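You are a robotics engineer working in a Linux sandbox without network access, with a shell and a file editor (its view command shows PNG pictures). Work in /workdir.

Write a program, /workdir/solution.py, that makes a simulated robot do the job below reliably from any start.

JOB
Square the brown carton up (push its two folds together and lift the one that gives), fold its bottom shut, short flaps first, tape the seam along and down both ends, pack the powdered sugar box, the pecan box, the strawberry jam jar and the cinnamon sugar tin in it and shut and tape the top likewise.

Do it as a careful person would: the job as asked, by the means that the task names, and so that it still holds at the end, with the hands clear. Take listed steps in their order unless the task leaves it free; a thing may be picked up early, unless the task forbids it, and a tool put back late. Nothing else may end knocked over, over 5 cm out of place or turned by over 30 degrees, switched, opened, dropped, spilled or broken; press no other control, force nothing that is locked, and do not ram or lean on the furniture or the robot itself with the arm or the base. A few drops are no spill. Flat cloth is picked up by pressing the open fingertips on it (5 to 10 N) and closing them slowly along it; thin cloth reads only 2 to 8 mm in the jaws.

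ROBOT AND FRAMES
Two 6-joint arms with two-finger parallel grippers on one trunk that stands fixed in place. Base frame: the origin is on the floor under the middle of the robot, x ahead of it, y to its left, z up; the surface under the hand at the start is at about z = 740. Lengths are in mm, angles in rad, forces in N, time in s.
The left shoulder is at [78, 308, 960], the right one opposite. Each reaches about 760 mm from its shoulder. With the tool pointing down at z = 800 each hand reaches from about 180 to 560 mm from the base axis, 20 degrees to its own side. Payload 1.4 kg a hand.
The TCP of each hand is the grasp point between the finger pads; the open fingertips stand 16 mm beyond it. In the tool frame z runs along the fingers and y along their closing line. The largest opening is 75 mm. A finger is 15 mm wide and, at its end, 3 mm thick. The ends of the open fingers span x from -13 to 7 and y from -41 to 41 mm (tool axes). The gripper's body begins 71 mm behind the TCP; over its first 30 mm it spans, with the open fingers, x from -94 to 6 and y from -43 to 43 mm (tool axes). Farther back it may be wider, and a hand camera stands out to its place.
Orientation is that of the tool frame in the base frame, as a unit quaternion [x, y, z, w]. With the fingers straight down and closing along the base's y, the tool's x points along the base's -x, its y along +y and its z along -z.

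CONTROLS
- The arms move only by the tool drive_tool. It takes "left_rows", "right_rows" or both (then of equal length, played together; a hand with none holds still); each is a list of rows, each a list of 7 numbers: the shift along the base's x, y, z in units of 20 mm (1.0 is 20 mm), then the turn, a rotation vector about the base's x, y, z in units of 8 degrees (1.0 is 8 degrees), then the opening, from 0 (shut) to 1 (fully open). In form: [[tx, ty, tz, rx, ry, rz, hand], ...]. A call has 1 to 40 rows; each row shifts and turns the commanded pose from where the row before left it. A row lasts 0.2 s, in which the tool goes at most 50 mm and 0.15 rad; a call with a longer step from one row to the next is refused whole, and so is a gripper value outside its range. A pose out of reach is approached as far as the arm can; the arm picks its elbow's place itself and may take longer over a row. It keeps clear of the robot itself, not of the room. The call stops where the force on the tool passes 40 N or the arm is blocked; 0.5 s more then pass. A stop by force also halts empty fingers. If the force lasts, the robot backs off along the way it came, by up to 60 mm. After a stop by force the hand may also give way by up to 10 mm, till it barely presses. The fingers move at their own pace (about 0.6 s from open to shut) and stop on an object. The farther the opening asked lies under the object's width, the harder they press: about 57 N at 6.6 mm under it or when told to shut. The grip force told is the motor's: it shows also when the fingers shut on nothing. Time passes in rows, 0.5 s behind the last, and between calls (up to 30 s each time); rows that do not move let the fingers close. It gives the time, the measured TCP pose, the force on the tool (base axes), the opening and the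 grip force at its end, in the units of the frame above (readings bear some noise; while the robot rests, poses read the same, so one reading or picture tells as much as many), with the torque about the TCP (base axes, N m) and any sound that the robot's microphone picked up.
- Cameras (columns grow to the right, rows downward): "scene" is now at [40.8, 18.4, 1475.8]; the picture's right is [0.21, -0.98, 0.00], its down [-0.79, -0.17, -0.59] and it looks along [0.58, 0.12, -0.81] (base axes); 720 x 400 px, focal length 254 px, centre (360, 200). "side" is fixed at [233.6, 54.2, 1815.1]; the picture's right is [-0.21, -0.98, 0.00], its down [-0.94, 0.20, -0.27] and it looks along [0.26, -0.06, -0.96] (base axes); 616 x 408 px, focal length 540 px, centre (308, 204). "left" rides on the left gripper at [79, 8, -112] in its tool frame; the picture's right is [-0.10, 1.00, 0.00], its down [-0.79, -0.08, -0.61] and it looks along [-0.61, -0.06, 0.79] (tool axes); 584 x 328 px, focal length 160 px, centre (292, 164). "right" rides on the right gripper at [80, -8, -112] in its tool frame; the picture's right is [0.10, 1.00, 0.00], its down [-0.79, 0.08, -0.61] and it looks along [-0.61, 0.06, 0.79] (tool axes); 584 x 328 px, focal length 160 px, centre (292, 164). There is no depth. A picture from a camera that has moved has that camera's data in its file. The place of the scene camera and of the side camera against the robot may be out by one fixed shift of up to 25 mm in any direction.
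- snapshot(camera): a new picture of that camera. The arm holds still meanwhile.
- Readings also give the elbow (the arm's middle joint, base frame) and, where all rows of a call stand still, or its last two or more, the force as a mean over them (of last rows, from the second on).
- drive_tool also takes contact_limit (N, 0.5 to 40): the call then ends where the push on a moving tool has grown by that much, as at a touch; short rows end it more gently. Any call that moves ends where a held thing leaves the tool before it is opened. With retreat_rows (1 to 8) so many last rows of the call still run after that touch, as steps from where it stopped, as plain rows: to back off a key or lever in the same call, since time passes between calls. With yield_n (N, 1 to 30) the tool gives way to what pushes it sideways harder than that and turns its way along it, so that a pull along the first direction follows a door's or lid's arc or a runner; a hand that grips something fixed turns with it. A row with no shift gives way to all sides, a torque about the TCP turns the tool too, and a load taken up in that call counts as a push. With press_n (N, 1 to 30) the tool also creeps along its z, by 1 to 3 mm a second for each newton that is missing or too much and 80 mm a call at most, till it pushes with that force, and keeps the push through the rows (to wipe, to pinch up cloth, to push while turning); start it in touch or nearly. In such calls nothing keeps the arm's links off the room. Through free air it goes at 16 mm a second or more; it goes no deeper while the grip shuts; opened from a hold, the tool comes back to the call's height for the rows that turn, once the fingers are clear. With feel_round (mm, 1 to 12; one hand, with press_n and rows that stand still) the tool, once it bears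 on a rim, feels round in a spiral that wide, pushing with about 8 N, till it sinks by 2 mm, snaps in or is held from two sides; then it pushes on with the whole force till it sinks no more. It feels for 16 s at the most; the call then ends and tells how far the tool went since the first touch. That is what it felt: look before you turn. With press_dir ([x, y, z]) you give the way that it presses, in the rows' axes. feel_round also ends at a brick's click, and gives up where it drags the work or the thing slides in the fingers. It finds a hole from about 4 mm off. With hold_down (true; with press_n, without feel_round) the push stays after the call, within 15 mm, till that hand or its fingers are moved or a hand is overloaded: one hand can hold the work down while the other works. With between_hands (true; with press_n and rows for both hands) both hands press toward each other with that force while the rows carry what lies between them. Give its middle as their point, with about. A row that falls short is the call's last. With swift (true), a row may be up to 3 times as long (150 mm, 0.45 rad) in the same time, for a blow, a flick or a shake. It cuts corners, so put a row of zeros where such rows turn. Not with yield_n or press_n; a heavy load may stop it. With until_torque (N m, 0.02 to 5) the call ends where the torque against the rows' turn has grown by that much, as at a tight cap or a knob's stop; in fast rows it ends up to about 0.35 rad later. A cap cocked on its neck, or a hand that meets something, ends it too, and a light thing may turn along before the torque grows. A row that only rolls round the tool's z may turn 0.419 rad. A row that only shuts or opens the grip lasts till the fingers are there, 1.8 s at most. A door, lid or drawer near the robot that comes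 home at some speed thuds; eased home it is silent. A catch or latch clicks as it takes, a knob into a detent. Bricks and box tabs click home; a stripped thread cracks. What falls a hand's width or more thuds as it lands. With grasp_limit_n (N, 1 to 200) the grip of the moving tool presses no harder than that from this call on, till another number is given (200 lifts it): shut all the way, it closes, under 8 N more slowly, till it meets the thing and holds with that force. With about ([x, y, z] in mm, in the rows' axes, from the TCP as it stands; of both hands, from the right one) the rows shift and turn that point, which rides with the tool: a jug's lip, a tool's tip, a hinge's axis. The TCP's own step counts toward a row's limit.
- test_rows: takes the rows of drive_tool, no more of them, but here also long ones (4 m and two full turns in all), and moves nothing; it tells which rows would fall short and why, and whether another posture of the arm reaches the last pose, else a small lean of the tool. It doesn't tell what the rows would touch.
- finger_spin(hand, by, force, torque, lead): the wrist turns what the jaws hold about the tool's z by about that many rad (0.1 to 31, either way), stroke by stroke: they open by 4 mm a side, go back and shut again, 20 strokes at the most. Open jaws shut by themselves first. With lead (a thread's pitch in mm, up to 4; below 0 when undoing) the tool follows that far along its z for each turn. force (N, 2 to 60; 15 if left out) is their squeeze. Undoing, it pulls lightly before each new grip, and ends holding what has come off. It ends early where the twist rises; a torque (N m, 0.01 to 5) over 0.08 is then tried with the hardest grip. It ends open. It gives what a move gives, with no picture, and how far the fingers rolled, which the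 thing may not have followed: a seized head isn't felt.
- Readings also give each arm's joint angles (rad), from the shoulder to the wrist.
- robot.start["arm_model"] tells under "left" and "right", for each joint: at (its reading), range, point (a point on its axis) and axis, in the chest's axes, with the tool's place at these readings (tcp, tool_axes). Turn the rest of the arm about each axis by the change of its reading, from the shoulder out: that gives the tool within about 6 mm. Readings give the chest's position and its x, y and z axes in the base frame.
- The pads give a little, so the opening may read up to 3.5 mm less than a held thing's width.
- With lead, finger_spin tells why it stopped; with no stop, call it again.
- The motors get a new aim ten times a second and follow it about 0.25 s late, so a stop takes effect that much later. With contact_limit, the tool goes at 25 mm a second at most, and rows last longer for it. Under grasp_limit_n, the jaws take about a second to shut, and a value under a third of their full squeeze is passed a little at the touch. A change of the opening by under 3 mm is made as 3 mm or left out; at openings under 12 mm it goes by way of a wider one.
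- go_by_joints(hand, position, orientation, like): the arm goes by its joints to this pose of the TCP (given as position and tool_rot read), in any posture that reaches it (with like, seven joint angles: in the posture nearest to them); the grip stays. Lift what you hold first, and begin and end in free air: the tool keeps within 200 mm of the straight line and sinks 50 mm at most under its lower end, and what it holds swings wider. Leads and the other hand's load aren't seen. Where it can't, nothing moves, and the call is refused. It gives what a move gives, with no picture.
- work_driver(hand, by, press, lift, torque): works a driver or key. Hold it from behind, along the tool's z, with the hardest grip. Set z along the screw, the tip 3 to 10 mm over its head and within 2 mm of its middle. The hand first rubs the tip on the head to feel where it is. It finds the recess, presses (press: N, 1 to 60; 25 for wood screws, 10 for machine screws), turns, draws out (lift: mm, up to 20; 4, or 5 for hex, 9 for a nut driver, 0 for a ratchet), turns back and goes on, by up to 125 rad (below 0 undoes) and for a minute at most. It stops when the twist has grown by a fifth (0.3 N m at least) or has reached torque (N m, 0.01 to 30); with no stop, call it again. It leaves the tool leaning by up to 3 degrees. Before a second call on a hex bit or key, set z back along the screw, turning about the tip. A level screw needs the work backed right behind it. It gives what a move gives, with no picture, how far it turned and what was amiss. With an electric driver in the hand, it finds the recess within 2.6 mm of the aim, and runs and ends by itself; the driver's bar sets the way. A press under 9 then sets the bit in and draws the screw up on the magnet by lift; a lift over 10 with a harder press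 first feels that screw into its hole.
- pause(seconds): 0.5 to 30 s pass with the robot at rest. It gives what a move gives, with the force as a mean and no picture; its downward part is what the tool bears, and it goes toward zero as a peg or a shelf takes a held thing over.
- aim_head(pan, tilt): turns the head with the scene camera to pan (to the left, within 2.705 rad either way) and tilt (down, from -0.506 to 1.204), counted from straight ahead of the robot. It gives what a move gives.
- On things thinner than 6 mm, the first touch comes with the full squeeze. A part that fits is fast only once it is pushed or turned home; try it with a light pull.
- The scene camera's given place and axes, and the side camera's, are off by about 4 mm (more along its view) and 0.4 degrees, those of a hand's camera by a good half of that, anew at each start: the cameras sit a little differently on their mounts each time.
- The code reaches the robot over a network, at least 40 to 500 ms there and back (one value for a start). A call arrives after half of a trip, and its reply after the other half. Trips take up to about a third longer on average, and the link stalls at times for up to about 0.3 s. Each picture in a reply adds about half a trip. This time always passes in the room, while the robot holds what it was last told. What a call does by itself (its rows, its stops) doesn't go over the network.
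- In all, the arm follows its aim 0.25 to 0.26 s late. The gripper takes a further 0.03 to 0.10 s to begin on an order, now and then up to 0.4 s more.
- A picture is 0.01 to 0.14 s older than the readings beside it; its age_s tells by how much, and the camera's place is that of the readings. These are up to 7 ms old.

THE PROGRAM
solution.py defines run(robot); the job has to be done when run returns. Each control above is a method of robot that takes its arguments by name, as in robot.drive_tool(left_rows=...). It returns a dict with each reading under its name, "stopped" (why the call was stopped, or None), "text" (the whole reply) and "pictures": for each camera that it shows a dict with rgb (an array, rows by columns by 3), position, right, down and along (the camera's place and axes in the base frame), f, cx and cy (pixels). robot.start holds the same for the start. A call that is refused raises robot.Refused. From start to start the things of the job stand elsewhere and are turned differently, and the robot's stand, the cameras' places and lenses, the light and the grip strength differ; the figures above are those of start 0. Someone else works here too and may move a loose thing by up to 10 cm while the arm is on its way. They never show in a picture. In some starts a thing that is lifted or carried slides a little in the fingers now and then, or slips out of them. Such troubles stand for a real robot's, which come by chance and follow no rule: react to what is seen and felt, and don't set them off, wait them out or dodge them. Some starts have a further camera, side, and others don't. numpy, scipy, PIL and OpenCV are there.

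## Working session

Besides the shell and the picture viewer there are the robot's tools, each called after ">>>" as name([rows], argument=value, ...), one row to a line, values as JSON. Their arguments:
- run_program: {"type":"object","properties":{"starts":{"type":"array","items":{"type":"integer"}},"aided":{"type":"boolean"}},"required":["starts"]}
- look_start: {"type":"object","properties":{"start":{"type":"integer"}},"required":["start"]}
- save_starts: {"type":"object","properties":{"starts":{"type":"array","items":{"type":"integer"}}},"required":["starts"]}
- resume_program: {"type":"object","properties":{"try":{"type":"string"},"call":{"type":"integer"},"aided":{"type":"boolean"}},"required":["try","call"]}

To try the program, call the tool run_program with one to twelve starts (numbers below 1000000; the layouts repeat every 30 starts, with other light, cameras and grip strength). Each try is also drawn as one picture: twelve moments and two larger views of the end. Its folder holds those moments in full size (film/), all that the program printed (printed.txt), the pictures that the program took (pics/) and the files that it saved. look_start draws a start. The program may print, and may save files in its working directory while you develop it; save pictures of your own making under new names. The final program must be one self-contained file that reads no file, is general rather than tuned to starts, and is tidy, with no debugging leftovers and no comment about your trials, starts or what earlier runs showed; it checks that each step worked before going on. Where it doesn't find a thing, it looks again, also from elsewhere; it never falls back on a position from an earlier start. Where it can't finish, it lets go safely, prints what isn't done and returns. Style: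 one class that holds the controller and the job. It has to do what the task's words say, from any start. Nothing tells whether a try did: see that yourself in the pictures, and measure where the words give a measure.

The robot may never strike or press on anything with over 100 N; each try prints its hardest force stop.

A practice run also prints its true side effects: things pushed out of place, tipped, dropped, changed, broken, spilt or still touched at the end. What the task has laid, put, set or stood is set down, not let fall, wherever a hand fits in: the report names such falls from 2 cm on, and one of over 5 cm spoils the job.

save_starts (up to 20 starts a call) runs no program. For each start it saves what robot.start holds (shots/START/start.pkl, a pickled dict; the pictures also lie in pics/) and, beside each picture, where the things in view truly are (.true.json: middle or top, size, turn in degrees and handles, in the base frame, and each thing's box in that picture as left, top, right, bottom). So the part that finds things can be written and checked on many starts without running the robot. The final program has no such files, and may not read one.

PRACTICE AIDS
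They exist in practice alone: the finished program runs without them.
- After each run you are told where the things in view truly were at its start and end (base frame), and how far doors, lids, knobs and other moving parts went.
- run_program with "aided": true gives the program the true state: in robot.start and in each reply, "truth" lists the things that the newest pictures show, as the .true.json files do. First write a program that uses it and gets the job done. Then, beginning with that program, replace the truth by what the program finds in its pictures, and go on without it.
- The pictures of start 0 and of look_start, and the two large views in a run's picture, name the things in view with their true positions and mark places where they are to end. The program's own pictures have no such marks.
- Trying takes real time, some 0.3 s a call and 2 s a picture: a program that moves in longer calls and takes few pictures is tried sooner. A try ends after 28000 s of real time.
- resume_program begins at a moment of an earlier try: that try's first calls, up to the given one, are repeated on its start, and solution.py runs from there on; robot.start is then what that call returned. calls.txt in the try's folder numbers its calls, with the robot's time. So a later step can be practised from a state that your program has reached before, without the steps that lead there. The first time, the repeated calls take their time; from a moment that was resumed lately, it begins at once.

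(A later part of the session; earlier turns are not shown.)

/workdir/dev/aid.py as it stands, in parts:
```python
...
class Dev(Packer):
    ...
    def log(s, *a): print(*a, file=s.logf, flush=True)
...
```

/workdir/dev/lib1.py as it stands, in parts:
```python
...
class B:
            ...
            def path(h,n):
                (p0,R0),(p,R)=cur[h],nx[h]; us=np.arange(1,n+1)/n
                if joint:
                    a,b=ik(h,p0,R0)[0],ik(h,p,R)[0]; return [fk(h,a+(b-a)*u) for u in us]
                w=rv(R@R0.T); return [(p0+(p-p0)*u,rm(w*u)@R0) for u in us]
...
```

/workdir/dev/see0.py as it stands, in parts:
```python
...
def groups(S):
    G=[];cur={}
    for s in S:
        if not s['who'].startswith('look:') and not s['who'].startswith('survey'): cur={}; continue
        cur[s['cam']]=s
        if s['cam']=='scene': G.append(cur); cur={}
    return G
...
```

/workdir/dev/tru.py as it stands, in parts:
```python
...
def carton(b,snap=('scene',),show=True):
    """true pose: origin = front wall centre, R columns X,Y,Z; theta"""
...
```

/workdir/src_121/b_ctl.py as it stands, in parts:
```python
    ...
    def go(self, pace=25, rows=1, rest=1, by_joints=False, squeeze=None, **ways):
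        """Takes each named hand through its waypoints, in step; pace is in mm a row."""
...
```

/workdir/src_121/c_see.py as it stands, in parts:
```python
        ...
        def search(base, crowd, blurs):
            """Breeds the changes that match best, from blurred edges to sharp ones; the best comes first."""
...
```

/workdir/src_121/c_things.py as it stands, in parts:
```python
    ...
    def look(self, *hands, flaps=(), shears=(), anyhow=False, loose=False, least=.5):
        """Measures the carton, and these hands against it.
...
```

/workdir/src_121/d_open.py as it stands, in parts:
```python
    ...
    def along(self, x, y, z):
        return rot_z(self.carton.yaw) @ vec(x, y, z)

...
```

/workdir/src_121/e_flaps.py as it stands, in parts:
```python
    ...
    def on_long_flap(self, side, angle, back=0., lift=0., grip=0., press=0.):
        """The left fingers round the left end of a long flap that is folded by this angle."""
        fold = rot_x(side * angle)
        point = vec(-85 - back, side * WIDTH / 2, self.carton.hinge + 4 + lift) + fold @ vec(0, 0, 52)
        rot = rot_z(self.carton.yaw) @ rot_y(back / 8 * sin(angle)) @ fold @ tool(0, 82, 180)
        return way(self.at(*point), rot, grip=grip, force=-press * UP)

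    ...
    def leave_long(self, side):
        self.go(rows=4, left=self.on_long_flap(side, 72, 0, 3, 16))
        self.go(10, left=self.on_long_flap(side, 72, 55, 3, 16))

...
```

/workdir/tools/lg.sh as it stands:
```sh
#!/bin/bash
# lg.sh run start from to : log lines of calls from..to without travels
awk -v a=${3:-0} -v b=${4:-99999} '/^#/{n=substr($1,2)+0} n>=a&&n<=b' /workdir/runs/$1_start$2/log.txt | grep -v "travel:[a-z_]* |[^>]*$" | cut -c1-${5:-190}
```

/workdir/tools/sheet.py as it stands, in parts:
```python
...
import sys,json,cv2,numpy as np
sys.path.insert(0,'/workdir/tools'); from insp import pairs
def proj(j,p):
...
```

View /workdir/view/a.png

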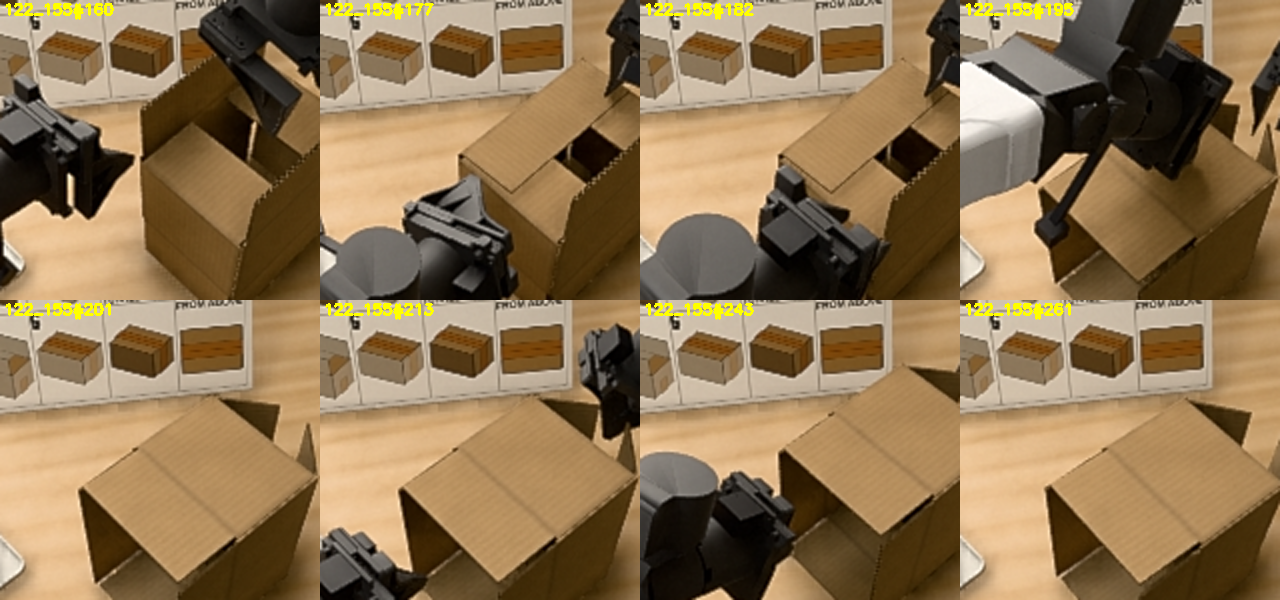

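```bash
cd /workdir && sed -n '/def presser/,/def press_both/p' src/e_flaps.py; cat > dev/z3.py <<'E'
import re,glob,numpy as np
o=[]
for f in sorted(glob.glob('runs/1[0-2][0-9]_start*/log.txt')):
    L=[l for l in open(f) if l.startswith('#')]
    for k,l in enumerate(L):
        if 'leave_long:2' in l and k+1<len(L):
            c=[re.search(r'\| c (-?\d+),(-?\d+),(\d+)',x) for x in L[k-2:k+2]]
            if all(c):
                c=np.array([[int(g) for g in m.groups()] for m in c]); near='add_near' in L[k+1]
                o.append((near,c[0,2]>100,np.linalg.norm(c[2]-c[1]),np.linalg.norm(c[3]-c[0]),f[5:-8],l.split()[0],L[k-1].split('|')[0][5:60],L[k-1].split('th')[1][3:].strip()))
for near in (0,1):
    for inv in (1,0):
        a=[x for x in o if x[0]==near and x[1]==inv]; print(near,inv,len(a),np.percentile([x[2] for x in a],[50,90,97]).round(1))
        for x in sorted(a,key=lambda x:-x[2])[:4]: print('   ',round(x[2]),round(x[3]),*x[4:])
E
python3 dev/z3.py
```

```text
    def presser(self, y, up, press=0., grip=0., finger=1, x=77.):
        """A right fingertip (1 the farther, -1 the nearer, 0 between them) on the right end of the long flaps."""
        rot = self.tool(100, 16, 195) if x < 100 else self.tool(75, 38, 215)
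        side = finger * np.sign(rot[:, 1] @ self.along(0, 1, 0))
        return way(self.at(x, y, self.carton.hinge + 6 + up), rot, (-3, side * grip / 2, 16), grip, -press * UP)

    def keeper(self, up, press=0., back=0.):
        """The left fingertips on both long flaps, astride the seam."""
        return way(self.at(-60 - back, 0, self.carton.hinge + 6 + up), self.tool(0, 49, 180), (7, 0, 16), 30,
                   -press * UP)

    def on_shorts(self, up, press=0.):
        """The right fingertips, wide open, on the free ends of both short flaps."""
        return way(self.at(0, -35, self.carton.hinge + up), self.tool(90, 14, -90), TIP, OPEN, -press * UP)

    def pinch_long(self, side, **others):
        """Takes a long flap in the left fingers."""
        name = 'far' if side > 0 else 'near'
        self.line_up(left=self.on_long_flap(side, self.carton.flaps[name], 60, grip=44), **others)
        self.go(10, left=self.on_long_flap(side, self.carton.flaps[name], grip=44))
        self.pinch_flap()

    def roll_long(self, side, *stages):
        """Rolls the pinched flap over, stage by stage, and back if it jams."""
        name = 'far' if side > 0 else 'near'
        for angle in (angle for angle in stages if angle > self.carton.flaps[name]):
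            angles = np.linspace(self.carton.flaps[name], angle, 4)
            self.go(10, left=[self.on_long_flap(side, a, press=4.3) for a in angles])
            self.carton.flaps[name] = angle
            if np.linalg.norm(self.miss('left')) > 15:
                self.go(8, left=[self.on_long_flap(side, a) for a in np.linspace(angle, 5, 4)])
                self.carton.flaps[name], self.folded = 5, []
                raise Trouble('a long flap has jammed on the short ones')

    def leave_long(self, side):
        self.go(rows=4, left=self.on_long_flap(side, 72, 0, 3, 16))
        self.go(10, left=self.on_long_flap(side, 72, 55, 3, 16))

    def fold_long(self, side):
        """Folds a long flap, and leaves the right hand pressing on it."""
        self.pinch_long(side, right=self.on_shorts(85) if side > 0 else self.presser(10, 75, x=125))
        if side > 0:
            self.go(8, right=[self.on_shorts(25), self.on_shorts(0, 3)])
            self.roll_long(side, 28, 45)
            self.go(12, right=[self.on_shorts(25), self.on_shorts(95)])
        self.roll_long(side, 45, 74)
        self.look(loose=True)
        self.travel('right', self.presser(10 * side, 55, x=125))
        self.go(10, right=[self.presser(20 * side, *stop) for stop in ((38, 0), (14, 0), (14, 5))])
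        self.leave_long(side)
        self.go(5, right=self.presser(20 * side, 0, 11))
        self.carton.flaps['far' if side > 0 else 'near'] = 88
        self.look()

    def add_near(self):
        """Folds the near flap too; the right hand spreads its fingers from the far flap over both."""
        self.pinch_long(-1)
        self.roll_long(-1, 35, 74)
        self.go(6, right=[self.presser(24, 42, 2, grip) for grip in (0, 14, 30, 44)], rows=2)
        self.go(6, right=[self.presser(-22, 18, 2, 44, -1), self.presser(-22, 12, 8, 44, -1)])
        self.leave_long(-1)
        self.go(5, right=self.presser(0, -5, 16, 44, 0))
        self.go(12, left=[self.on_long_flap(-1, 72, 75, 40, 16), self.keeper(45, back=30)])

    def press_both(self):
0 1 62 [ 1.9 28.8 34.6]
    40 40 100_start81 #182 leave_long:1 l(-88,-26,198) e(-3,-3,-3) F(3,0,-1) w16  bB=86 fB=78 lB=92 rB=90
    39 39 100_start63 #213 leave_long:1 l(-85,20,201) e(0,-3,-1) F(4,1,-1) w16  bB=78 lB=88 rB=89
    34 34 100_start76 #166 leave_long:1 l(-87,28,203) e(-2,5,1) F(4,0,-1) w16  bB=77 lB=89 rB=89
    32 33 100_start53 #192 leave_long:1 l(-87,24,205) e(-2,1,3) F(6,1,-2) w16  bB=77 lB=90 rB=89
0 0 45 [ 1.4  3.6 12.3]
    18 18 100_start81 #736 leave_long:1 l(-88,-23,129) e(-3,0,-3) F(4,-1,-1) w16  bT=89 fT=78 lT=90 rT=90
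    13 14 106_start41 #786 leave_long:1 l(-86,23,132) e(-1,1,0) F(0,0,0) w16  bT=79 lT=89 rT=88
    11 11 122_start160 #643 leave_long:1 l(-84,24,128) e(1,1,-4) F(2,0,-1) w16  bT=77 lT=89 rT=88
    6 8 122_start158 #729 leave_long:1 l(-85,25,131) e(0,2,-2) F(3,0,-1) w16  bT=78 lT=89 rT=88
1 1 51 [21.7 25.6 28.7]
    29 29 122_start155 #191 leave_long:1 l(-86,-24,204) e(-1,-2,2) F(3,0,-1) w16  bB=86 fB=77 lB=92 rB=90
    29 21 122_start151 #183 leave_long:1 l(-85,-20,196) e(0,3,-5) F(0,0,0) w16  bB=87 fB=78 lB=90 rB=90
    28 18 122_start163 #166 leave_long:1 l(-86,-24,200) e(-1,-2,-1) F(2,0,-1) w16  bB=86 fB=78 lB=90 rB=90
    26 25 109_start121 #217 leave_long:1 l(-87,-24,197) e(-2,-1,-4) F(2,0,-1) w16  bB=87 fB=77 lB=89 rB=90
1 0 43 [ 7.1 17.9 24.8]
    26 26 122_start151 #759 leave_long:1 l(-85,-21,125) e(0,2,-7) F(-1,0,0) w16  bT=88 fT=78 lT=90 rT=89
    25 25 103_start59 #684 leave_long:1 l(-85,-26,130) e(0,-3,-2) F(0,0,-1) w16  bT=87 fT=78 lT=90 rT=89
    24 24 109_start116 #660 leave_long:1 l(-85,-26,134) e(0,-4,1) F(2,0,-2) w15  bT=88 fT=77 lT=90 rT=90
    20 20 106_start42 #812 leave_long:1 l(-88,-16,131) e(-3,7,-1) F(0,-1,1) w16  bT=85 fT=77 lT=90 rT=89
```

```bash
cd /workdir && python3 - <<'E'
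import sys; sys.path.insert(0,'/workdir/tools'); from sub import sub
sub('src/e_flaps.py',("""    def leave_long(self, side):
        self.go(rows=4, left=self.on_long_flap(side, 72, 0, 3, 16))
        self.go(10, left=self.on_long_flap(side, 72, 55, 3, 16))
""",'''    def leave_long(self, side):
        """Draws the left fingers out from under a flap that the right ones hold; the carton may be dragged along."""
        self.go(rows=4, left=self.on_long_flap(side, 72, 0, 3, 16))
        self.go(10, left=self.on_long_flap(side, 72, 80, 3, 16))
        self.carton.flaps['far' if side > 0 else 'near'] = 81
        self.look(loose=True)
'''),
("self.on_long_flap(-1, 72, 75, 40, 16)","self.on_long_flap(-1, 72, 60, 40, 16)"))
E
sed -n '/def on_long_flap/,/def presser/p' src/e_flaps.py | head -20; tools/lg.sh 122 1029 47 150 200 | grep -v "look " | head -44; sed -n '/    def square_up/,/^    def [a-rt-z]/p' src/d_open.py
```

```text
    def on_long_flap(self, side, angle, back=0., lift=0., grip=0., press=0.):
        """The left fingers round the left end of a long flap that is folded by this angle."""
        fold = rot_x(side * angle)
        point = vec(-85 - back, side * WIDTH / 2, self.carton.hinge + 4 + lift) + fold @ vec(0, 0, 52)
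        rot = rot_z(self.carton.yaw) @ rot_y(back / 8 * sin(angle)) @ fold @ tool(0, 82, 180)
        return way(self.at(*point), rot, grip=grip, force=-press * UP)

    def presser(self, y, up, press=0., grip=0., finger=1, x=77.):
#55 slide_flat:13 r(97,-95,12) e(0,-5,6) F(0,1,-11) w0 | c 377,-376,6 yaw -118 th 2 
#56 let_go:slide_flat r(59,-31,62) e(-2,-1,0) F(0,0,1) w0 | c 377,-376,6 yaw -118 th 2 
   slide (413,-318,-119) ['(0,0,16)']
#69 slide_flat:13 l(-44,-36,17) e(2,3,11) F(0,0,-5) w0 r(150,14,9) e(-1,-3,3) F(1,0,-7) w0 | c 401,-385,6 yaw -108 th 2 
#70 let_go:slide_flat l(-56,-22,66) e(-3,1,0) F(1,1,-1) w0 r(147,-26,60) e(-1,2,1) F(0,0,-2) w0 | c 401,-385,6 yaw -108 th 2 
   slide (425,-321,-108) ['(0,0,0)', '(-25,-25,0)']
#80 slide_flat:13 r(92,-41,12) e(1,0,6) F(0,0,-9) w0 | c 377,-411,6 yaw -108 th 2 
#81 let_go:slide_flat r(61,-24,61) e(0,1,-1) F(0,0,0) w0 | c 377,-411,6 yaw -108 th 2 
#105 skim:2 l(-118,-1,-1) e(2,-1,2) F(0,0,-2) w0 r(263,-3,6) e(1,-3,1) F(0,1,-3) w11 | c 377,-411,6 yaw -108 th 2 
#106 skim:8 l(-105,0,-2) e(-5,0,-1) F(1,0,-4) w0 r(241,-1,5) e(5,-1,-1) F(-1,1,-5) w11 | c 378,-410,6 yaw -107 th 2 
#107 carry:2 l(-101,-1,0) e(-1,-1,2) F(7,0,-5) w0 r(235,-3,6) e(-5,-3,-2) F(-9,0,-1) w10 | c 378,-409,6 yaw -107 th 2 
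#108 carry:2 l(-108,4,1) e(-8,4,3) F(16,1,-6) w0 r(234,-4,27) e(1,-1,1) F(-16,0,-1) w11 | c 380,-406,16 yaw -109 th 6   >>stopped in row 10 (left hand): the arm was blocked (hand on something outside)
!! TROUBLE stopped in row 10 (left hand): the arm was blocked (hand on something outside)
#111 let_go:withdraw r(266,-43,123) e(-1,-2,0) F(0,0,0) w11 | c 378,-406,6 yaw -109 th 2 
#112 let_go:withdraw l(-164,-40,82) e(0,-3,-2) F(0,0,0) w0 | c 378,-406,6 yaw -109 th 2 
== find the carton again 0 (call 114)
== square the carton up 1 (call 115)
#133 skim:2 l(-120,2,-1) e(0,2,2) F(0,0,-2) w0 r(263,-1,8) e(1,-1,3) F(0,0,-2) w11 | c 378,-406,6 yaw -109 th 2 
#134 skim:8 l(-106,2,-1) e(-6,2,0) F(1,0,-4) w0 r(244,-1,7) e(8,-1,-1) F(-2,0,-6) w11 | c 380,-403,6 yaw -109 th 2 
#135 carry:2 l(-101,0,0) e(-1,1,1) F(7,0,-5) w0 r(239,-2,9) e(-1,-2,1) F(-10,0,-2) w10 | c 380,-403,6 yaw -109 th 2 
#136 carry:2 l(-111,8,2) e(-11,8,3) F(17,1,-7) w0 r(233,-11,33) e(-4,-8,4) F(-18,1,-2) w11 | c 380,-395,18 yaw -111 th 6 up[4,0,100]   >>stopped in row 11 (left hand): the arm was blocked (hand on som
!! TROUBLE stopped in row 11 (left hand): the arm was blocked (hand on something outside)
#139 let_go:withdraw r(307,7,116) e(22,24,-12) F(0,0,-1) w11 | c 380,-396,6 yaw -111 th 2 
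#140 let_go:withdraw l(-169,-34,83) e(-1,-1,-1) F(0,0,0) w0 | c 380,-396,6 yaw -111 th 2 
== find the carton again 1 (call 142)
== square the carton up 2 (call 143)
   slide (406,-333,-112) ['(0,0,9)']
    def square_up(self):
        """Slides the flat carton to where both hands can work on it, and opens it to a square tube."""
        for _ in range(6):
            path = self.carton.shear < 12 and self.better_place()
            if not path:
                break
            self.slide_flat(path)
        self.push_folds(*((19, 0), (22, 0), (24, -4), (24, 4))[self.attempt % 4])
        self.park(*HANDS)
        self.carton.shear = 88
        self.look(shears=(FLAT, 20, 35, 50, 65, 78), anyhow=True)

    def pinch_flap(self):
```

```bash
cd /workdir; ls; diff -r src src_121; cat tools/mk2.sh; wc -l src/*.py
```

```text
dev
pics
runs
shots
solution.py
solution_120.py
src
src_090
src_091
src_092
src_093
src_094
src_095
src_096
src_097
src_100
src_103
src_106
src_109
src_112
src_116
src_117
src_120
src_121
start0
tools
view
diff -r src/e_flaps.py src_121/e_flaps.py
98d97
<         """Draws the left fingers out from under a flap that the right ones hold; the carton may be dragged along."""
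100,102c99
<         self.go(10, left=self.on_long_flap(side, 72, 80, 3, 16))
<         self.carton.flaps['far' if side > 0 else 'near'] = 81
<         self.look(loose=True)
---
>         self.go(10, left=self.on_long_flap(side, 72, 55, 3, 16))
128c125
<         self.go(12, left=[self.on_long_flap(-1, 72, 60, 40, 16), self.keeper(45, back=30)])
---
>         self.go(12, left=[self.on_long_flap(-1, 72, 75, 40, 16), self.keeper(45, back=30)])
#!/bin/bash
# mk2.sh [python statement for CFG] [extra files]
cd /workdir; cfg="$1"; shift; cat src/*.py dev/aid.py "$@" > solution.py; echo "CFG.update($cfg)" >> solution.py; python3 -m pyflakes solution.py 2>/dev/null | grep -v "imported but\|redefinition"; python3 -c "import ast;ast.parse(open('solution.py').read())"
   258 src/a_head.py
   385 src/b_ctl.py
   258 src/c_see.py
   322 src/c_things.py
   344 src/d_open.py
   168 src/e_flaps.py
   214 src/f_tape.py
    99 src/g_flip.py
   155 src/h_pack.py
    91 src/z_main.py
  2294 total
```

```bash
cd /workdir; cp -r src src_122; cat src/e_flaps.py; tools/mk2.sh "bad=12,stop='turn the carton over'"; ls runs | tail -20
```

```text
    # ------------------------------------------------------------------ folding the flaps

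    def on_short_flap(self, side, angle, grip=OPEN, out=0., push=1.):
        """The right hand astride a short flap's crease, its inner finger bearing on the flap.

        While the flap is steep the finger's sloping back cams its edge over, so that the push is
        mostly downward and the light carton stays put.
        """
        inward = vec(-side, 0, 0)
        up_flap, off_flap = (inward * sin(angle) + UP * cos(angle),
                             UP * sin(angle) - inward * cos(angle))
        if angle < 45:
            tip = up_flap * FLAP - unit(inward + UP) * 18
        else:
            tip = up_flap * np.interp(angle, (45, 90), (FLAP - 18, 56))
        tip = vec(side * LENGTH / 2, -30, self.carton.hinge) + tip + off_flap * 3.5 + UP * out
        lean = np.interp(angle, (58, 112), (36, 0))
        rot = rot_y(-side * lean) @ tool(90, np.interp(angle, (45, 130), (14 - 7 * side, 3)), -90)
        slant = np.interp(angle, (0, 55, 90), (16, 20, 0))
        force = (inward * sin(slant) - UP * cos(slant)) * push * np.interp(
            angle, (0, 20, 45, 70, 100, 160), (3.3, 4, 6.5, 7.5, 4, 1.5))
        return way(self.at(*tip), rot_z(self.carton.yaw) @ rot, (-3, side * (grip / 2 + 1.5), 16), grip,
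                   self.along(*force))

    def fold_short(self, side):
        """Folds a short flap far into the carton, so that it springs back to level."""
        name = 'right' if side > 0 else 'left'
        self.line_up(right=self.on_short_flap(side, 0, out=35, push=0))
        self.go(6, right=self.on_short_flap(side, 0, push=0))
        for part in ((12, 25), (35, 45, 60), (75, 95)):
            self.go(5, right=[self.on_short_flap(side, angle) for angle in part])
        if side * self.miss('right')[0] > 18:
            self.let_go(right=UP * 70)
        else:
            farthest = (160, 26) if self.carton.hinge == HINGE_INVERTED else (152, 33)
            self.go(4, right=[self.on_short_flap(side, *stop) for stop in ((120, 56), (140, 44), farthest)])
            self.go(6, right=[self.on_short_flap(side, 140, 42), self.on_short_flap(side, 117, 54, push=0)])
            inward = self.along(-10 * side, 0, 0)
            self.go(10, rows=2, right=[moved(self.on_short_flap(side, angle, OPEN, out, 0), inward)
                                       for angle, out in ((105, 4), (80, 35), (45, 55))])
            self.carton.flaps[name] = 92
        self.look('right', flaps=[name])
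        if self.carton.flaps[name] > 48:
            self.folded.append(side)

    def open_shorts(self):
        """The sides of the short flaps that are still up; first the one whose push squares the carton."""
        return sorted({-1, 1} - {*self.folded}, key=lambda side: side * (90.5 - self.carton.shear))

    def fold_next_short(self):
        self.return_gun()
        self.centre_open()
        self.fold_short(self.open_shorts()[0])

    def on_long_flap(self, side, angle, back=0., lift=0., grip=0., press=0.):
        """The left fingers round the left end of a long flap that is folded by this angle."""
        fold = rot_x(side * angle)
        point = vec(-85 - back, side * WIDTH / 2, self.carton.hinge + 4 + lift) + fold @ vec(0, 0, 52)
        rot = rot_z(self.carton.yaw) @ rot_y(back / 8 * sin(angle)) @ fold @ tool(0, 82, 180)
        return way(self.at(*point), rot, grip=grip, force=-press * UP)

    def presser(self, y, up, press=0., grip=0., finger=1, x=77.):
        """A right fingertip (1 the farther, -1 the nearer, 0 between them) on the right end of the long flaps."""
        rot = self.tool(100, 16, 195) if x < 100 else self.tool(75, 38, 215)
        side = finger * np.sign(rot[:, 1] @ self.along(0, 1, 0))
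        return way(self.at(x, y, self.carton.hinge + 6 + up), rot, (-3, side * grip / 2, 16), grip, -press * UP)

    def keeper(self, up, press=0., back=0.):
        """The left fingertips on both long flaps, astride the seam."""
        return way(self.at(-60 - back, 0, self.carton.hinge + 6 + up), self.tool(0, 49, 180), (7, 0, 16), 30,
                   -press * UP)

    def on_shorts(self, up, press=0.):
        """The right fingertips, wide open, on the free ends of both short flaps."""
        return way(self.at(0, -35, self.carton.hinge + up), self.tool(90, 14, -90), TIP, OPEN, -press * UP)

    def pinch_long(self, side, **others):
        """Takes a long flap in the left fingers."""
        name = 'far' if side > 0 else 'near'
        self.line_up(left=self.on_long_flap(side, self.carton.flaps[name], 60, grip=44), **others)
        self.go(10, left=self.on_long_flap(side, self.carton.flaps[name], grip=44))
        self.pinch_flap()

    def roll_long(self, side, *stages):
        """Rolls the pinched flap over, stage by stage, and back if it jams."""
        name = 'far' if side > 0 else 'near'
        for angle in (angle for angle in stages if angle > self.carton.flaps[name]):
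            angles = np.linspace(self.carton.flaps[name], angle, 4)
            self.go(10, left=[self.on_long_flap(side, a, press=4.3) for a in angles])
            self.carton.flaps[name] = angle
            if np.linalg.norm(self.miss('left')) > 15:
                self.go(8, left=[self.on_long_flap(side, a) for a in np.linspace(angle, 5, 4)])
                self.carton.flaps[name], self.folded = 5, []
                raise Trouble('a long flap has jammed on the short ones')

    def leave_long(self, side):
        """Draws the left fingers out from under a flap that the right ones hold; the carton may be dragged along."""
        self.go(rows=4, left=self.on_long_flap(side, 72, 0, 3, 16))
        self.go(10, left=self.on_long_flap(side, 72, 80, 3, 16))
        self.carton.flaps['far' if side > 0 else 'near'] = 81
        self.look(loose=True)

    def fold_long(self, side):
        """Folds a long flap, and leaves the right hand pressing on it."""
        self.pinch_long(side, right=self.on_shorts(85) if side > 0 else self.presser(10, 75, x=125))
        if side > 0:
            self.go(8, right=[self.on_shorts(25), self.on_shorts(0, 3)])
            self.roll_long(side, 28, 45)
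            self.go(12, right=[self.on_shorts(25), self.on_shorts(95)])
        self.roll_long(side, 45, 74)
        self.look(loose=True)
        self.travel('right', self.presser(10 * side, 55, x=125))
        self.go(10, right=[self.presser(20 * side, *stop) for stop in ((38, 0), (14, 0), (14, 5))])
        self.leave_long(side)
        self.go(5, right=self.presser(20 * side, 0, 11))
        self.carton.flaps['far' if side > 0 else 'near'] = 88
        self.look()

    def add_near(self):
        """Folds the near flap too; the right hand spreads its fingers from the far flap over both."""
        self.pinch_long(-1)
        self.roll_long(-1, 35, 74)
        self.go(6, right=[self.presser(24, 42, 2, grip) for grip in (0, 14, 30, 44)], rows=2)
        self.go(6, right=[self.presser(-22, 18, 2, 44, -1), self.presser(-22, 12, 8, 44, -1)])
        self.leave_long(-1)
        self.go(5, right=self.presser(0, -5, 16, 44, 0))
        self.go(12, left=[self.on_long_flap(-1, 72, 60, 40, 16), self.keeper(45, back=30)])

    def press_both(self):
        """Folds whichever long flap is still upright, and presses both down from where they spring back to."""
        for side, name in ((1, 'far'), (-1, 'near')):
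            if self.carton.flaps[name] < LEANING:
                self.fold_long(side)
                self.let_go(left=self.along(-20, 0, 50), right=UP * 70)
                self.look(flaps=[name])
        self.line_up(right=self.presser(0, 72, 0, 72, 0))
        self.go(4, rows=3, right=[self.presser(0, up, press, grip, 0) for up, press, grip in
                                  ((38, 0, 72), (26, 5, 66), (14, 10, 54), (-5, 16, 44))])
        self.carton.flaps.update(near=88, far=88)
        self.travel('left', self.keeper(45, back=30))

    def fold_longs(self):
        """Folds both long flaps, the right hand holding each in turn, and leaves the left one on both."""
        if max(self.carton.flaps['near'], self.carton.flaps['far']) < LEANING:
            self.fold_long(1)
            self.add_near()
        else:
            self.press_both()
        self.carton = changed(self.carton, flaps=dict(SHUT), taped=True)
        self.go(12, left=self.keeper(22))
        self.look('left')
        if self.place_of('right')[2] > self.carton.hinge + 20 or abs(self.place_of('right')[1]) > 16:
            raise Trouble('the right fingers are not on both long flaps')
        self.go(5, left=self.keeper(0))
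        self.go(rows=5, left=self.keeper(0, 7.2), right=self.presser(0, -5, 0, 44, 0))
        self.go(12, right=[self.presser(0, 25, 0, 44, 0), self.presser(0, 55, 0, 44, x=125)])

    def shut_flaps(self):
        """Folds the long flaps, and tacks them with tape while the left hand keeps them down."""
        self.return_gun()
        self.centre_open()
        self.fold_longs()
        self.roll_seam(20)
        self.let_go(left=self.along(-60, 0, 60))
        self.look_at_flaps()
        if not self.carton.taped:
            raise Trouble('the long flaps have sprung open')
120_start1026
120_start1029
120_start1032
120_start1035
120_start1038
120_start1041
120_start1044
120_start1047
121_start146
122_start1029
122_start151
122_start152
122_start154
122_start155
122_start157
122_start158
122_start160
122_start161
122_start163
122_start164
```

```bash
cd /workdir; cat src/z_main.py; grep -n "@" runs/122_start155/printed.txt | head -40
```

```text
    # ------------------------------------------------------------------ the job

    def choose_spot(self):
        """The work spot: in reach of both hands, with room for the carton to turn beside the tray."""
        for y in range(-225, -266, -10):
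            foot = vec(435 + (y + 225) / 4, y, TABLE)
            if self.gaps(foot[None], [self.thing_block(self.tray)])[0] > 145:
                break
        self.spot = Record(foot=foot, yaw=atan2(y - 300, foot[0] - 60) - 6.5)

    def withdraw(self, hand):
        """Draws a hand back out of the work; it keeps what it carries, but lets go of anything else."""
        arm, rot = self.arm[hand], self.pose(hand)[1]
        if self.has_lost(hand):
            self.load(hand)
            for thing in (*self.things, self.gun):
                if thing.held == hand:
                    thing.held, thing.foot = None, vec(*self.pose(hand)[0][:2], TABLE)
                    thing.done = thing is not self.gun and (np.abs(self.place_of(hand)[:2]) < (85, 55)).all()
        if np.linalg.norm(self.aim(hand).point - self.aside(hand).point) > 30:
            if not arm.cargo and self.width(hand) > arm.grip + .8:
                self.go(rows=4, **{hand: way(self.where(hand), rot, arm.at, min(OPEN, self.width(hand) + 20), ZERO)})
            self.let_go(**{hand: UP * 70 if arm.cargo else UP * 10 - rot[:, 2] * 100})

    def back_off(self):
        """Takes both hands aside after trouble; what lies where is then in doubt."""
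        self.lost += 1
        for move, *hand in ((self.withdraw, 'right'), (self.withdraw, 'left'), (self.park, 'left'),
                            (self.return_gun,), (self.park, 'right'), (self.park, *HANDS), (self.flee, 'left'),
                            (self.flee, 'right')):
            try:
                move(*hand)
            except (Trouble, self.robot.Refused) as trouble:
                print('While backing off:', trouble)

    def goals(self):
        """The job in its order: what is to be done, whether it is, the step toward it, and how often to take it."""
        def closing(end, name):
            return [(f'fold the short {name} flaps', lambda: self.sealed > end or not self.open_shorts(),
                     self.fold_next_short, 8),
                    (f'fold the long {name} flaps', lambda: self.sealed > end or self.carton.taped, self.shut_flaps, 5),
                    (f'tape the {name}', lambda: self.sealed > end, self.tape_further, 10)]

        return [('find the things', lambda: self.spot, self.survey, 1),
                ('find the carton again', lambda: not self.lost, self.find_again, 40),
                ('measure the hands', lambda: self.calibrated, self.calibrate, 4),
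                ('find the tape gun', lambda: self.gun.held or self.gun.seen, self.seek_gun, 12),
                ('lay the tape gun ready', self.gun_ready, self.ready_gun, 8),
                ('square the carton up', lambda: self.carton.hinge or self.carton.shear > 76, self.square_up, 8),
                ('stand the carton up', self.stands_ready, self.stand_up, 5),
                *closing(0, 'bottom'),
                ('turn the carton over', lambda: self.carton.hinge == HINGE_UPRIGHT, self.turn_over, 5),
                ('pack the things', lambda: all(thing.done for thing in self.things), self.pack, 24),
                *closing(1, 'top'),
                ('put the tape gun back', lambda: self.gun.done, self.put_gun_back, 4)]

    def take_step(self, name, step):
        try:
            step()
        except (Trouble, self.robot.Refused) as trouble:
            print(f'Trouble with "{name}": {trouble}')
            if self.spot:
                self.back_off()

    def give_up(self, undone):
        """Sets down what the hands hold, and tells what is left to do."""
        for thing in self.things:
            if thing.held:
                self.take_step(f'set the {thing.name} down', lambda: self.relay(thing))
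        if self.gun.home and (self.gun.held or self.gun.seen):
            self.take_step('put the tape gun back', lambda: (self.return_gun(), self.put_gun_back()))
        print('Not done:', '; '.join(undone))

    def work(self):
        """Takes the step toward the first goal that is not met, again and again."""
        goals = self.goals()
        attempts = [0] * len(goals)
        while (k := next((k for k, goal in enumerate(goals) if not goal[1]()), None)) is not None:
            name, _, step, most = goals[k]
            if attempts[k] == most:
                later = [goal[0] for goal in goals[k + 1:] if not self.calibrated or not goal[1]()]
                return self.give_up([name, *later])
            self.attempt = attempts[k]
            attempts[k] += 1
            self.take_step(name, step)
        print('The carton is packed, and taped at both ends.')


def run(robot):
    Packer(robot).work()
13:fith@0 meha@6 sqca@22 stca@99 fosh@123 fosh@140 folo@155! fica@200 tabo@201! fica@260 tabo@261! fica@322 tabo@323! fica@378 tabo@379! fica@436 tabo@437! fica@494 tabo@495! fica@561 tabo@562! fica@624 tabo@625! fica@690 tabo@691! fica@752 tabo@753! fica@815 puta@816 end@841 real 2243s cpu 369 | c 408,-190,103 yaw -158 th 87 up[-100,0,5] bB=52 fB=43 lB=88
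```

>>> resume_program(try="122_start155", call=155, aided=true)

```text
start 155: the program ran to its end; ended at 733 s after 251 calls; force stops 0; side effects: none; picture: runs/123_start155/film.png
truly, at the start (base frame, mm): brown carton middle [489.0, -123.0, 742.0], turned -111.0 degrees; powdered sugar box middle [556.0, 156.0, 762.0], turned 120.0 degrees; brown carton inside top [442.0, -106.0, 813.0], turned -111.0 degrees; pecan box middle [508.0, 239.0, 760.0], turned 120.0 degrees; strawberry jam jar middle [471.0, 106.0, 766.0], turned 120.0 degrees; cinnamon sugar tin middle [423.0, 189.0, 764.0], turned 120.0 degrees; brown carton front bottom flap middle [403.0, -91.0, 742.0], turned to 0.0 degrees (shut 90.0, open 0.0); yellow napkin middle [486.0, 549.0, 764.0], its own corners [[453.0, 579.0, 741.0], [474.0, 431.0, 745.0], [515.0, 575.0, 799.0], [494.0, 673.0, 729.0]], 22% lying open; brown carton back bottom flap middle [354.0, -222.0, 751.0], turned to 0.0 degrees (shut 90.0, open 0.0); brown carton left bottom flap middle [418.0, -64.0, 748.0], turned to 0.0 degrees (shut 90.0, open 0.0); brown carton left wall middle [499.0, -95.0, 748.0], turned to 2.0 degrees (shut 90.0, open 0.0); brown carton back wall middle [440.0, -254.0, 751.0], turned to 178.0 degrees (shut 90.0, open 0.0); brown carton left top flap middle [581.0, -126.0, 748.0], turned to 0.0 degrees (shut 90.0, open 0.0); brown carton front top flap middle [575.0, -155.0, 742.0], turned to 0.0 degrees (shut 90.0, open 0.0); brown carton back top flap middle [525.0, -286.0, 751.0], turned to 0.0 degrees (shut 90.0, open 0.0); toppings tray middle [490.0, 173.0, 746.0], turned 120.0 degrees
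truly, at the end (base frame, mm): brown carton middle [500.0, -189.0, 866.0], turned 118.0 degrees; powdered sugar box middle [556.0, 156.0, 762.0], turned 120.0 degrees; brown carton inside top [437.0, -222.0, 916.0], turned 118.0 degrees; pecan box middle [508.0, 239.0, 760.0], turned 120.0 degrees; strawberry jam jar middle [471.0, 106.0, 766.0], turned 120.0 degrees; cinnamon sugar tin middle [423.0, 189.0, 764.0], turned 120.0 degrees; brown carton left wall middle [486.0, -315.0, 866.0], turned to 92.2 degrees (shut 90.0, open 0.0); brown carton left bottom flap middle [468.0, -284.0, 918.0], turned to 89.7 degrees (shut 90.0, open 0.0); brown carton left top flap middle [486.0, -315.0, 779.0], turned to 0.0 degrees (shut 90.0, open 0.0); brown carton front bottom flap middle [469.0, -206.0, 922.0], turned to 90.0 degrees (shut 90.0, open 0.0); brown carton back bottom flap middle [407.0, -244.0, 922.0], turned to 89.8 degrees (shut 90.0, open 0.0); brown carton front top flap middle [500.0, -189.0, 775.0], turned to 0.3 degrees (shut 90.0, open 0.0); brown carton back wall middle [376.0, -261.0, 866.0], turned to 87.8 degrees (shut 90.0, open 0.0); red tape gun middle [484.0, -598.0, 769.0], turned 19.0 degrees; brown carton back top flap middle [376.0, -261.0, 775.0], turned to 0.7 degrees (shut 90.0, open 0.0); brown carton right bottom flap middle [408.0, -166.0, 918.0], turned to 89.7 degrees (shut 90.0, open 0.0)
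truly, parts that move: brown carton front bottom flap turns from 90 (shut) to 0 (open) degrees: 0 at the start, -1.5 to 90.4 on the way, 90 at the end; brown carton back bottom flap turns from 90 (shut) to 0 (open) degrees: 0 at the start, -4.3 to 90.4 on the way, 89.8 at the end; brown carton left bottom flap turns from 90 (shut) to 0 (open) degrees: 0 at the start, -0.2 to 157.5 on the way, 89.7 at the end; brown carton left wall turns from 90 (shut) to 0 (open) degrees: 2 at the start, 2 to 135 on the way, 92.2 at the end; brown carton back wall turns from 90 (shut) to 0 (open) degrees: 178 at the start, 45 to 178 on the way, 87.8 at the end; brown carton left top flap turns from 90 (shut) to 0 (open) degrees: 0 at the start, 0 to 0 on the way, 0 at the end; brown carton front top flap turns from 90 (shut) to 0 (open) degrees: 0 at the start, -1.8 to 1.4 on the way, 0.3 at the end; brown carton back top flap turns from 90 (shut) to 0 (open) degrees: 0 at the start, -0.4 to 3.2 on the way, 0.7 at the end
folo@155 tabo@231 tabo@272 tabo@386 end@406 real 354s cpu 24 | c 438,-225,126 yaw -62 th 92
```

```bash
cd /workdir; cat runs/123_start155/printed.txt | cut -c1-250 | head -30; cat dev/z3.py; tools/lg.sh 123 155 165 215 230
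```

```text
folo@155 tabo@231 tabo@272 tabo@386 end@406 real 354s cpu 24 | c 438,-225,126 yaw -62 th 92 
import re,glob,numpy as np
o=[]
for f in sorted(glob.glob('runs/1[0-2][0-9]_start*/log.txt')):
    L=[l for l in open(f) if l.startswith('#')]
    for k,l in enumerate(L):
        if 'leave_long:2' in l and k+1<len(L):
            c=[re.search(r'\| c (-?\d+),(-?\d+),(\d+)',x) for x in L[k-2:k+2]]
            if all(c):
                c=np.array([[int(g) for g in m.groups()] for m in c]); near='add_near' in L[k+1]
                o.append((near,c[0,2]>100,np.linalg.norm(c[2]-c[1]),np.linalg.norm(c[3]-c[0]),f[5:-8],l.split()[0],L[k-1].split('|')[0][5:60],L[k-1].split('th')[1][3:].strip()))
for near in (0,1):
    for inv in (1,0):
        a=[x for x in o if x[0]==near and x[1]==inv]; print(near,inv,len(a),np.percentile([x[2] for x in a],[50,90,97]).round(1))
        for x in sorted(a,key=lambda x:-x[2])[:4]: print('   ',round(x[2]),round(x[3]),*x[4:])
#165 pinch_long:4 l(-87,71,235) e(-2,0,0) F(1,0,0) w44 | c 438,-226,126 yaw -59 th 87 lB=84 rB=96
#166 pinch_flap:1 l(-87,71,235) e(-2,0,0) F(1,0,0) w2 | c 438,-226,127 yaw -59 th 87 lB=84 rB=94
#167 fold_long:4 r(-1,-37,176) e(-1,-2,-2) F(0,0,-1) w75 | c 438,-227,127 yaw -59 th 87 lB=100 rB=102
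#168 roll_long:5 l(-88,50,227) e(-3,2,-1) F(5,0,-5) w2 | c 438,-226,126 yaw -59 th 87 bB=26 lB=100 rB=102
#169 roll_long:5 l(-88,36,220) e(-3,1,0) F(5,1,-5) w2 | c 438,-227,126 yaw -59 th 87 bB=44 lB=100 rB=102
#170 fold_long:6 r(0,-35,273) e(0,0,-1) F(0,0,1) w75 | c 438,-227,126 yaw -59 th 87 bB=44 lB=100 rB=101
#171 roll_long:5 l(-87,24,199) e(-2,2,2) F(2,0,-4) w2 | c 439,-228,126 yaw -59 th 87 bB=74 lB=100 rB=99
  #172 look s62 err(4,2,0,-1) r=108/99
#174 fold_long:10 r(75,16,201) e(-2,-4,2) F(0,1,-5) w0 | c 439,-228,126 yaw -59 th 87 bB=76 lB=88 rB=89
#175 leave_long:2 l(-90,26,205) e(-5,4,3) F(5,1,-1) w15 | c 440,-228,127 yaw -59 th 87 bB=77 lB=88 rB=89
#176 leave_long:3 l(-165,23,204) e(0,1,2) F(-1,0,0) w16 | c 439,-227,126 yaw -59 th 88 bB=81 lB=89 rB=89
  #177 look s58 err(3,1,0,-1) 
#178 fold_long:12 r(78,16,186) e(1,-4,1) F(0,1,-14) w0 | c 440,-226,126 yaw -59 th 88 bB=90 lB=90 rB=90
  #179 look s62 err(3,1,0,-1) l=83/90
  #186 look s58 l79 l(-144,-76,239)d(1,-3,0) err(3,1,0,-1) r=97/90
#188 pinch_long:4 l(-87,-71,235) e(-2,1,0) F(4,0,-1) w44 | c 441,-227,126 yaw -59 th 88 bB=90 lB=90 rB=90
#189 pinch_flap:1 l(-87,-71,236) e(-2,0,2) F(3,0,-1) w2 | c 441,-226,126 yaw -59 th 88 bB=90 lB=90 rB=90
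#190 roll_long:5 l(-87,-43,225) e(-2,-1,0) F(0,0,-4) w2 | c 442,-225,126 yaw -59 th 88 bB=90 fB=33 lB=90 rB=90 bT=3
#191 roll_long:5 l(-87,-23,198) e(-2,-1,1) F(2,0,-4) w2 | c 442,-225,126 yaw -60 th 88 bB=90 fB=73 lB=90 rB=90
#192 add_near:4 r(75,22,218) e(-1,-2,-9) F(0,-1,1) w44 | c 442,-225,126 yaw -60 th 88 bB=82 fB=73 lB=89 rB=89
#193 add_near:5 r(83,-20,200) e(6,2,4) F(-1,0,-10) w44 | c 442,-225,126 yaw -60 th 88 bB=84 fB=75 lB=89 rB=90
#194 leave_long:2 l(-86,-25,202) e(-1,-3,1) F(3,0,-1) w16 | c 443,-225,126 yaw -60 th 88 bB=86 fB=77 lB=89 rB=90
#195 leave_long:3 l(-165,-22,204) e(0,1,2) F(1,0,0) w16 | c 429,-203,128 yaw -58 th 92 bB=68 fB=82 lB=89 rB=89
  #196 look s60 err(1,1,0,0) r=97/89 n=74/82 f=96/68
#197 add_near:7 r(83,0,192) e(6,0,12) F(-1,2,-21) w44 | c 426,-202,126 yaw -58 th 92 bB=76 fB=90 lB=90 rB=90
#198 add_near:8 l(-93,0,230) e(-2,0,1) F(1,0,0) w30 | c 427,-202,126 yaw -59 th 92 bB=76 fB=90 lB=90 rB=90
#199 fold_longs:8 l(-62,1,207) e(-1,1,1) F(1,0,0) w30 | c 427,-202,126 yaw -59 th 92 bB=76
  #201 look s61 l54 l(-62,4,209)d(-1,2,1) err(2,2,0,-1) f=90/76
#202 fold_longs:12 l(-54,3,198) e(6,3,14) F(1,0,-2) w30 | c 427,-202,126 yaw -59 th 92 bB=76
#203 fold_longs:13 l(-62,1,183) e(-2,1,-1) F(0,0,-7) w30 r(83,4,196) e(6,4,16) F(-1,1,-4) w44 | c 427,-201,126 yaw -58 th 92 
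#204 fold_longs:14 r(124,0,239) e(-1,0,-1) F(0,-1,1) w44 | c 427,-201,126 yaw -58 th 92 
  #205 look s64 err(2,2,0,-1) 
   tape scene {} .
  #208 look_at tape  r79/71 d(3,-3,2) (2,-3,0)
#209 take_gun:8 r(349,-207,71) e(1,0,2) F(0,0,0) w75 | c 427,-201,126 yaw -58 th 92 
  #211 look_at tape  r79/71 d(0,0,-1) (1,-3,0)
#212 take_gun:11 r(353,-205,30) e(1,2,1) F(0,0,0) w75 | c 427,-201,126 yaw -58 th 92 
#213 take_gun:15 r(355,-205,31) e(4,2,2) F(0,0,0) w22 | c 428,-201,126 yaw -58 th 92 
#214 take_gun:23 r(338,-207,-21) e(1,3,4) F(0,-1,0) w22 R(407,-27,-26) | c 428,-201,126 yaw -58 th 92 
  #216 hold (0,-2,0) (1,-1,-1)
  #221 look s64 r(96,-3,32)d(1,-5,-1) R(92,-1,32) err(2,2,0,-1) 
```

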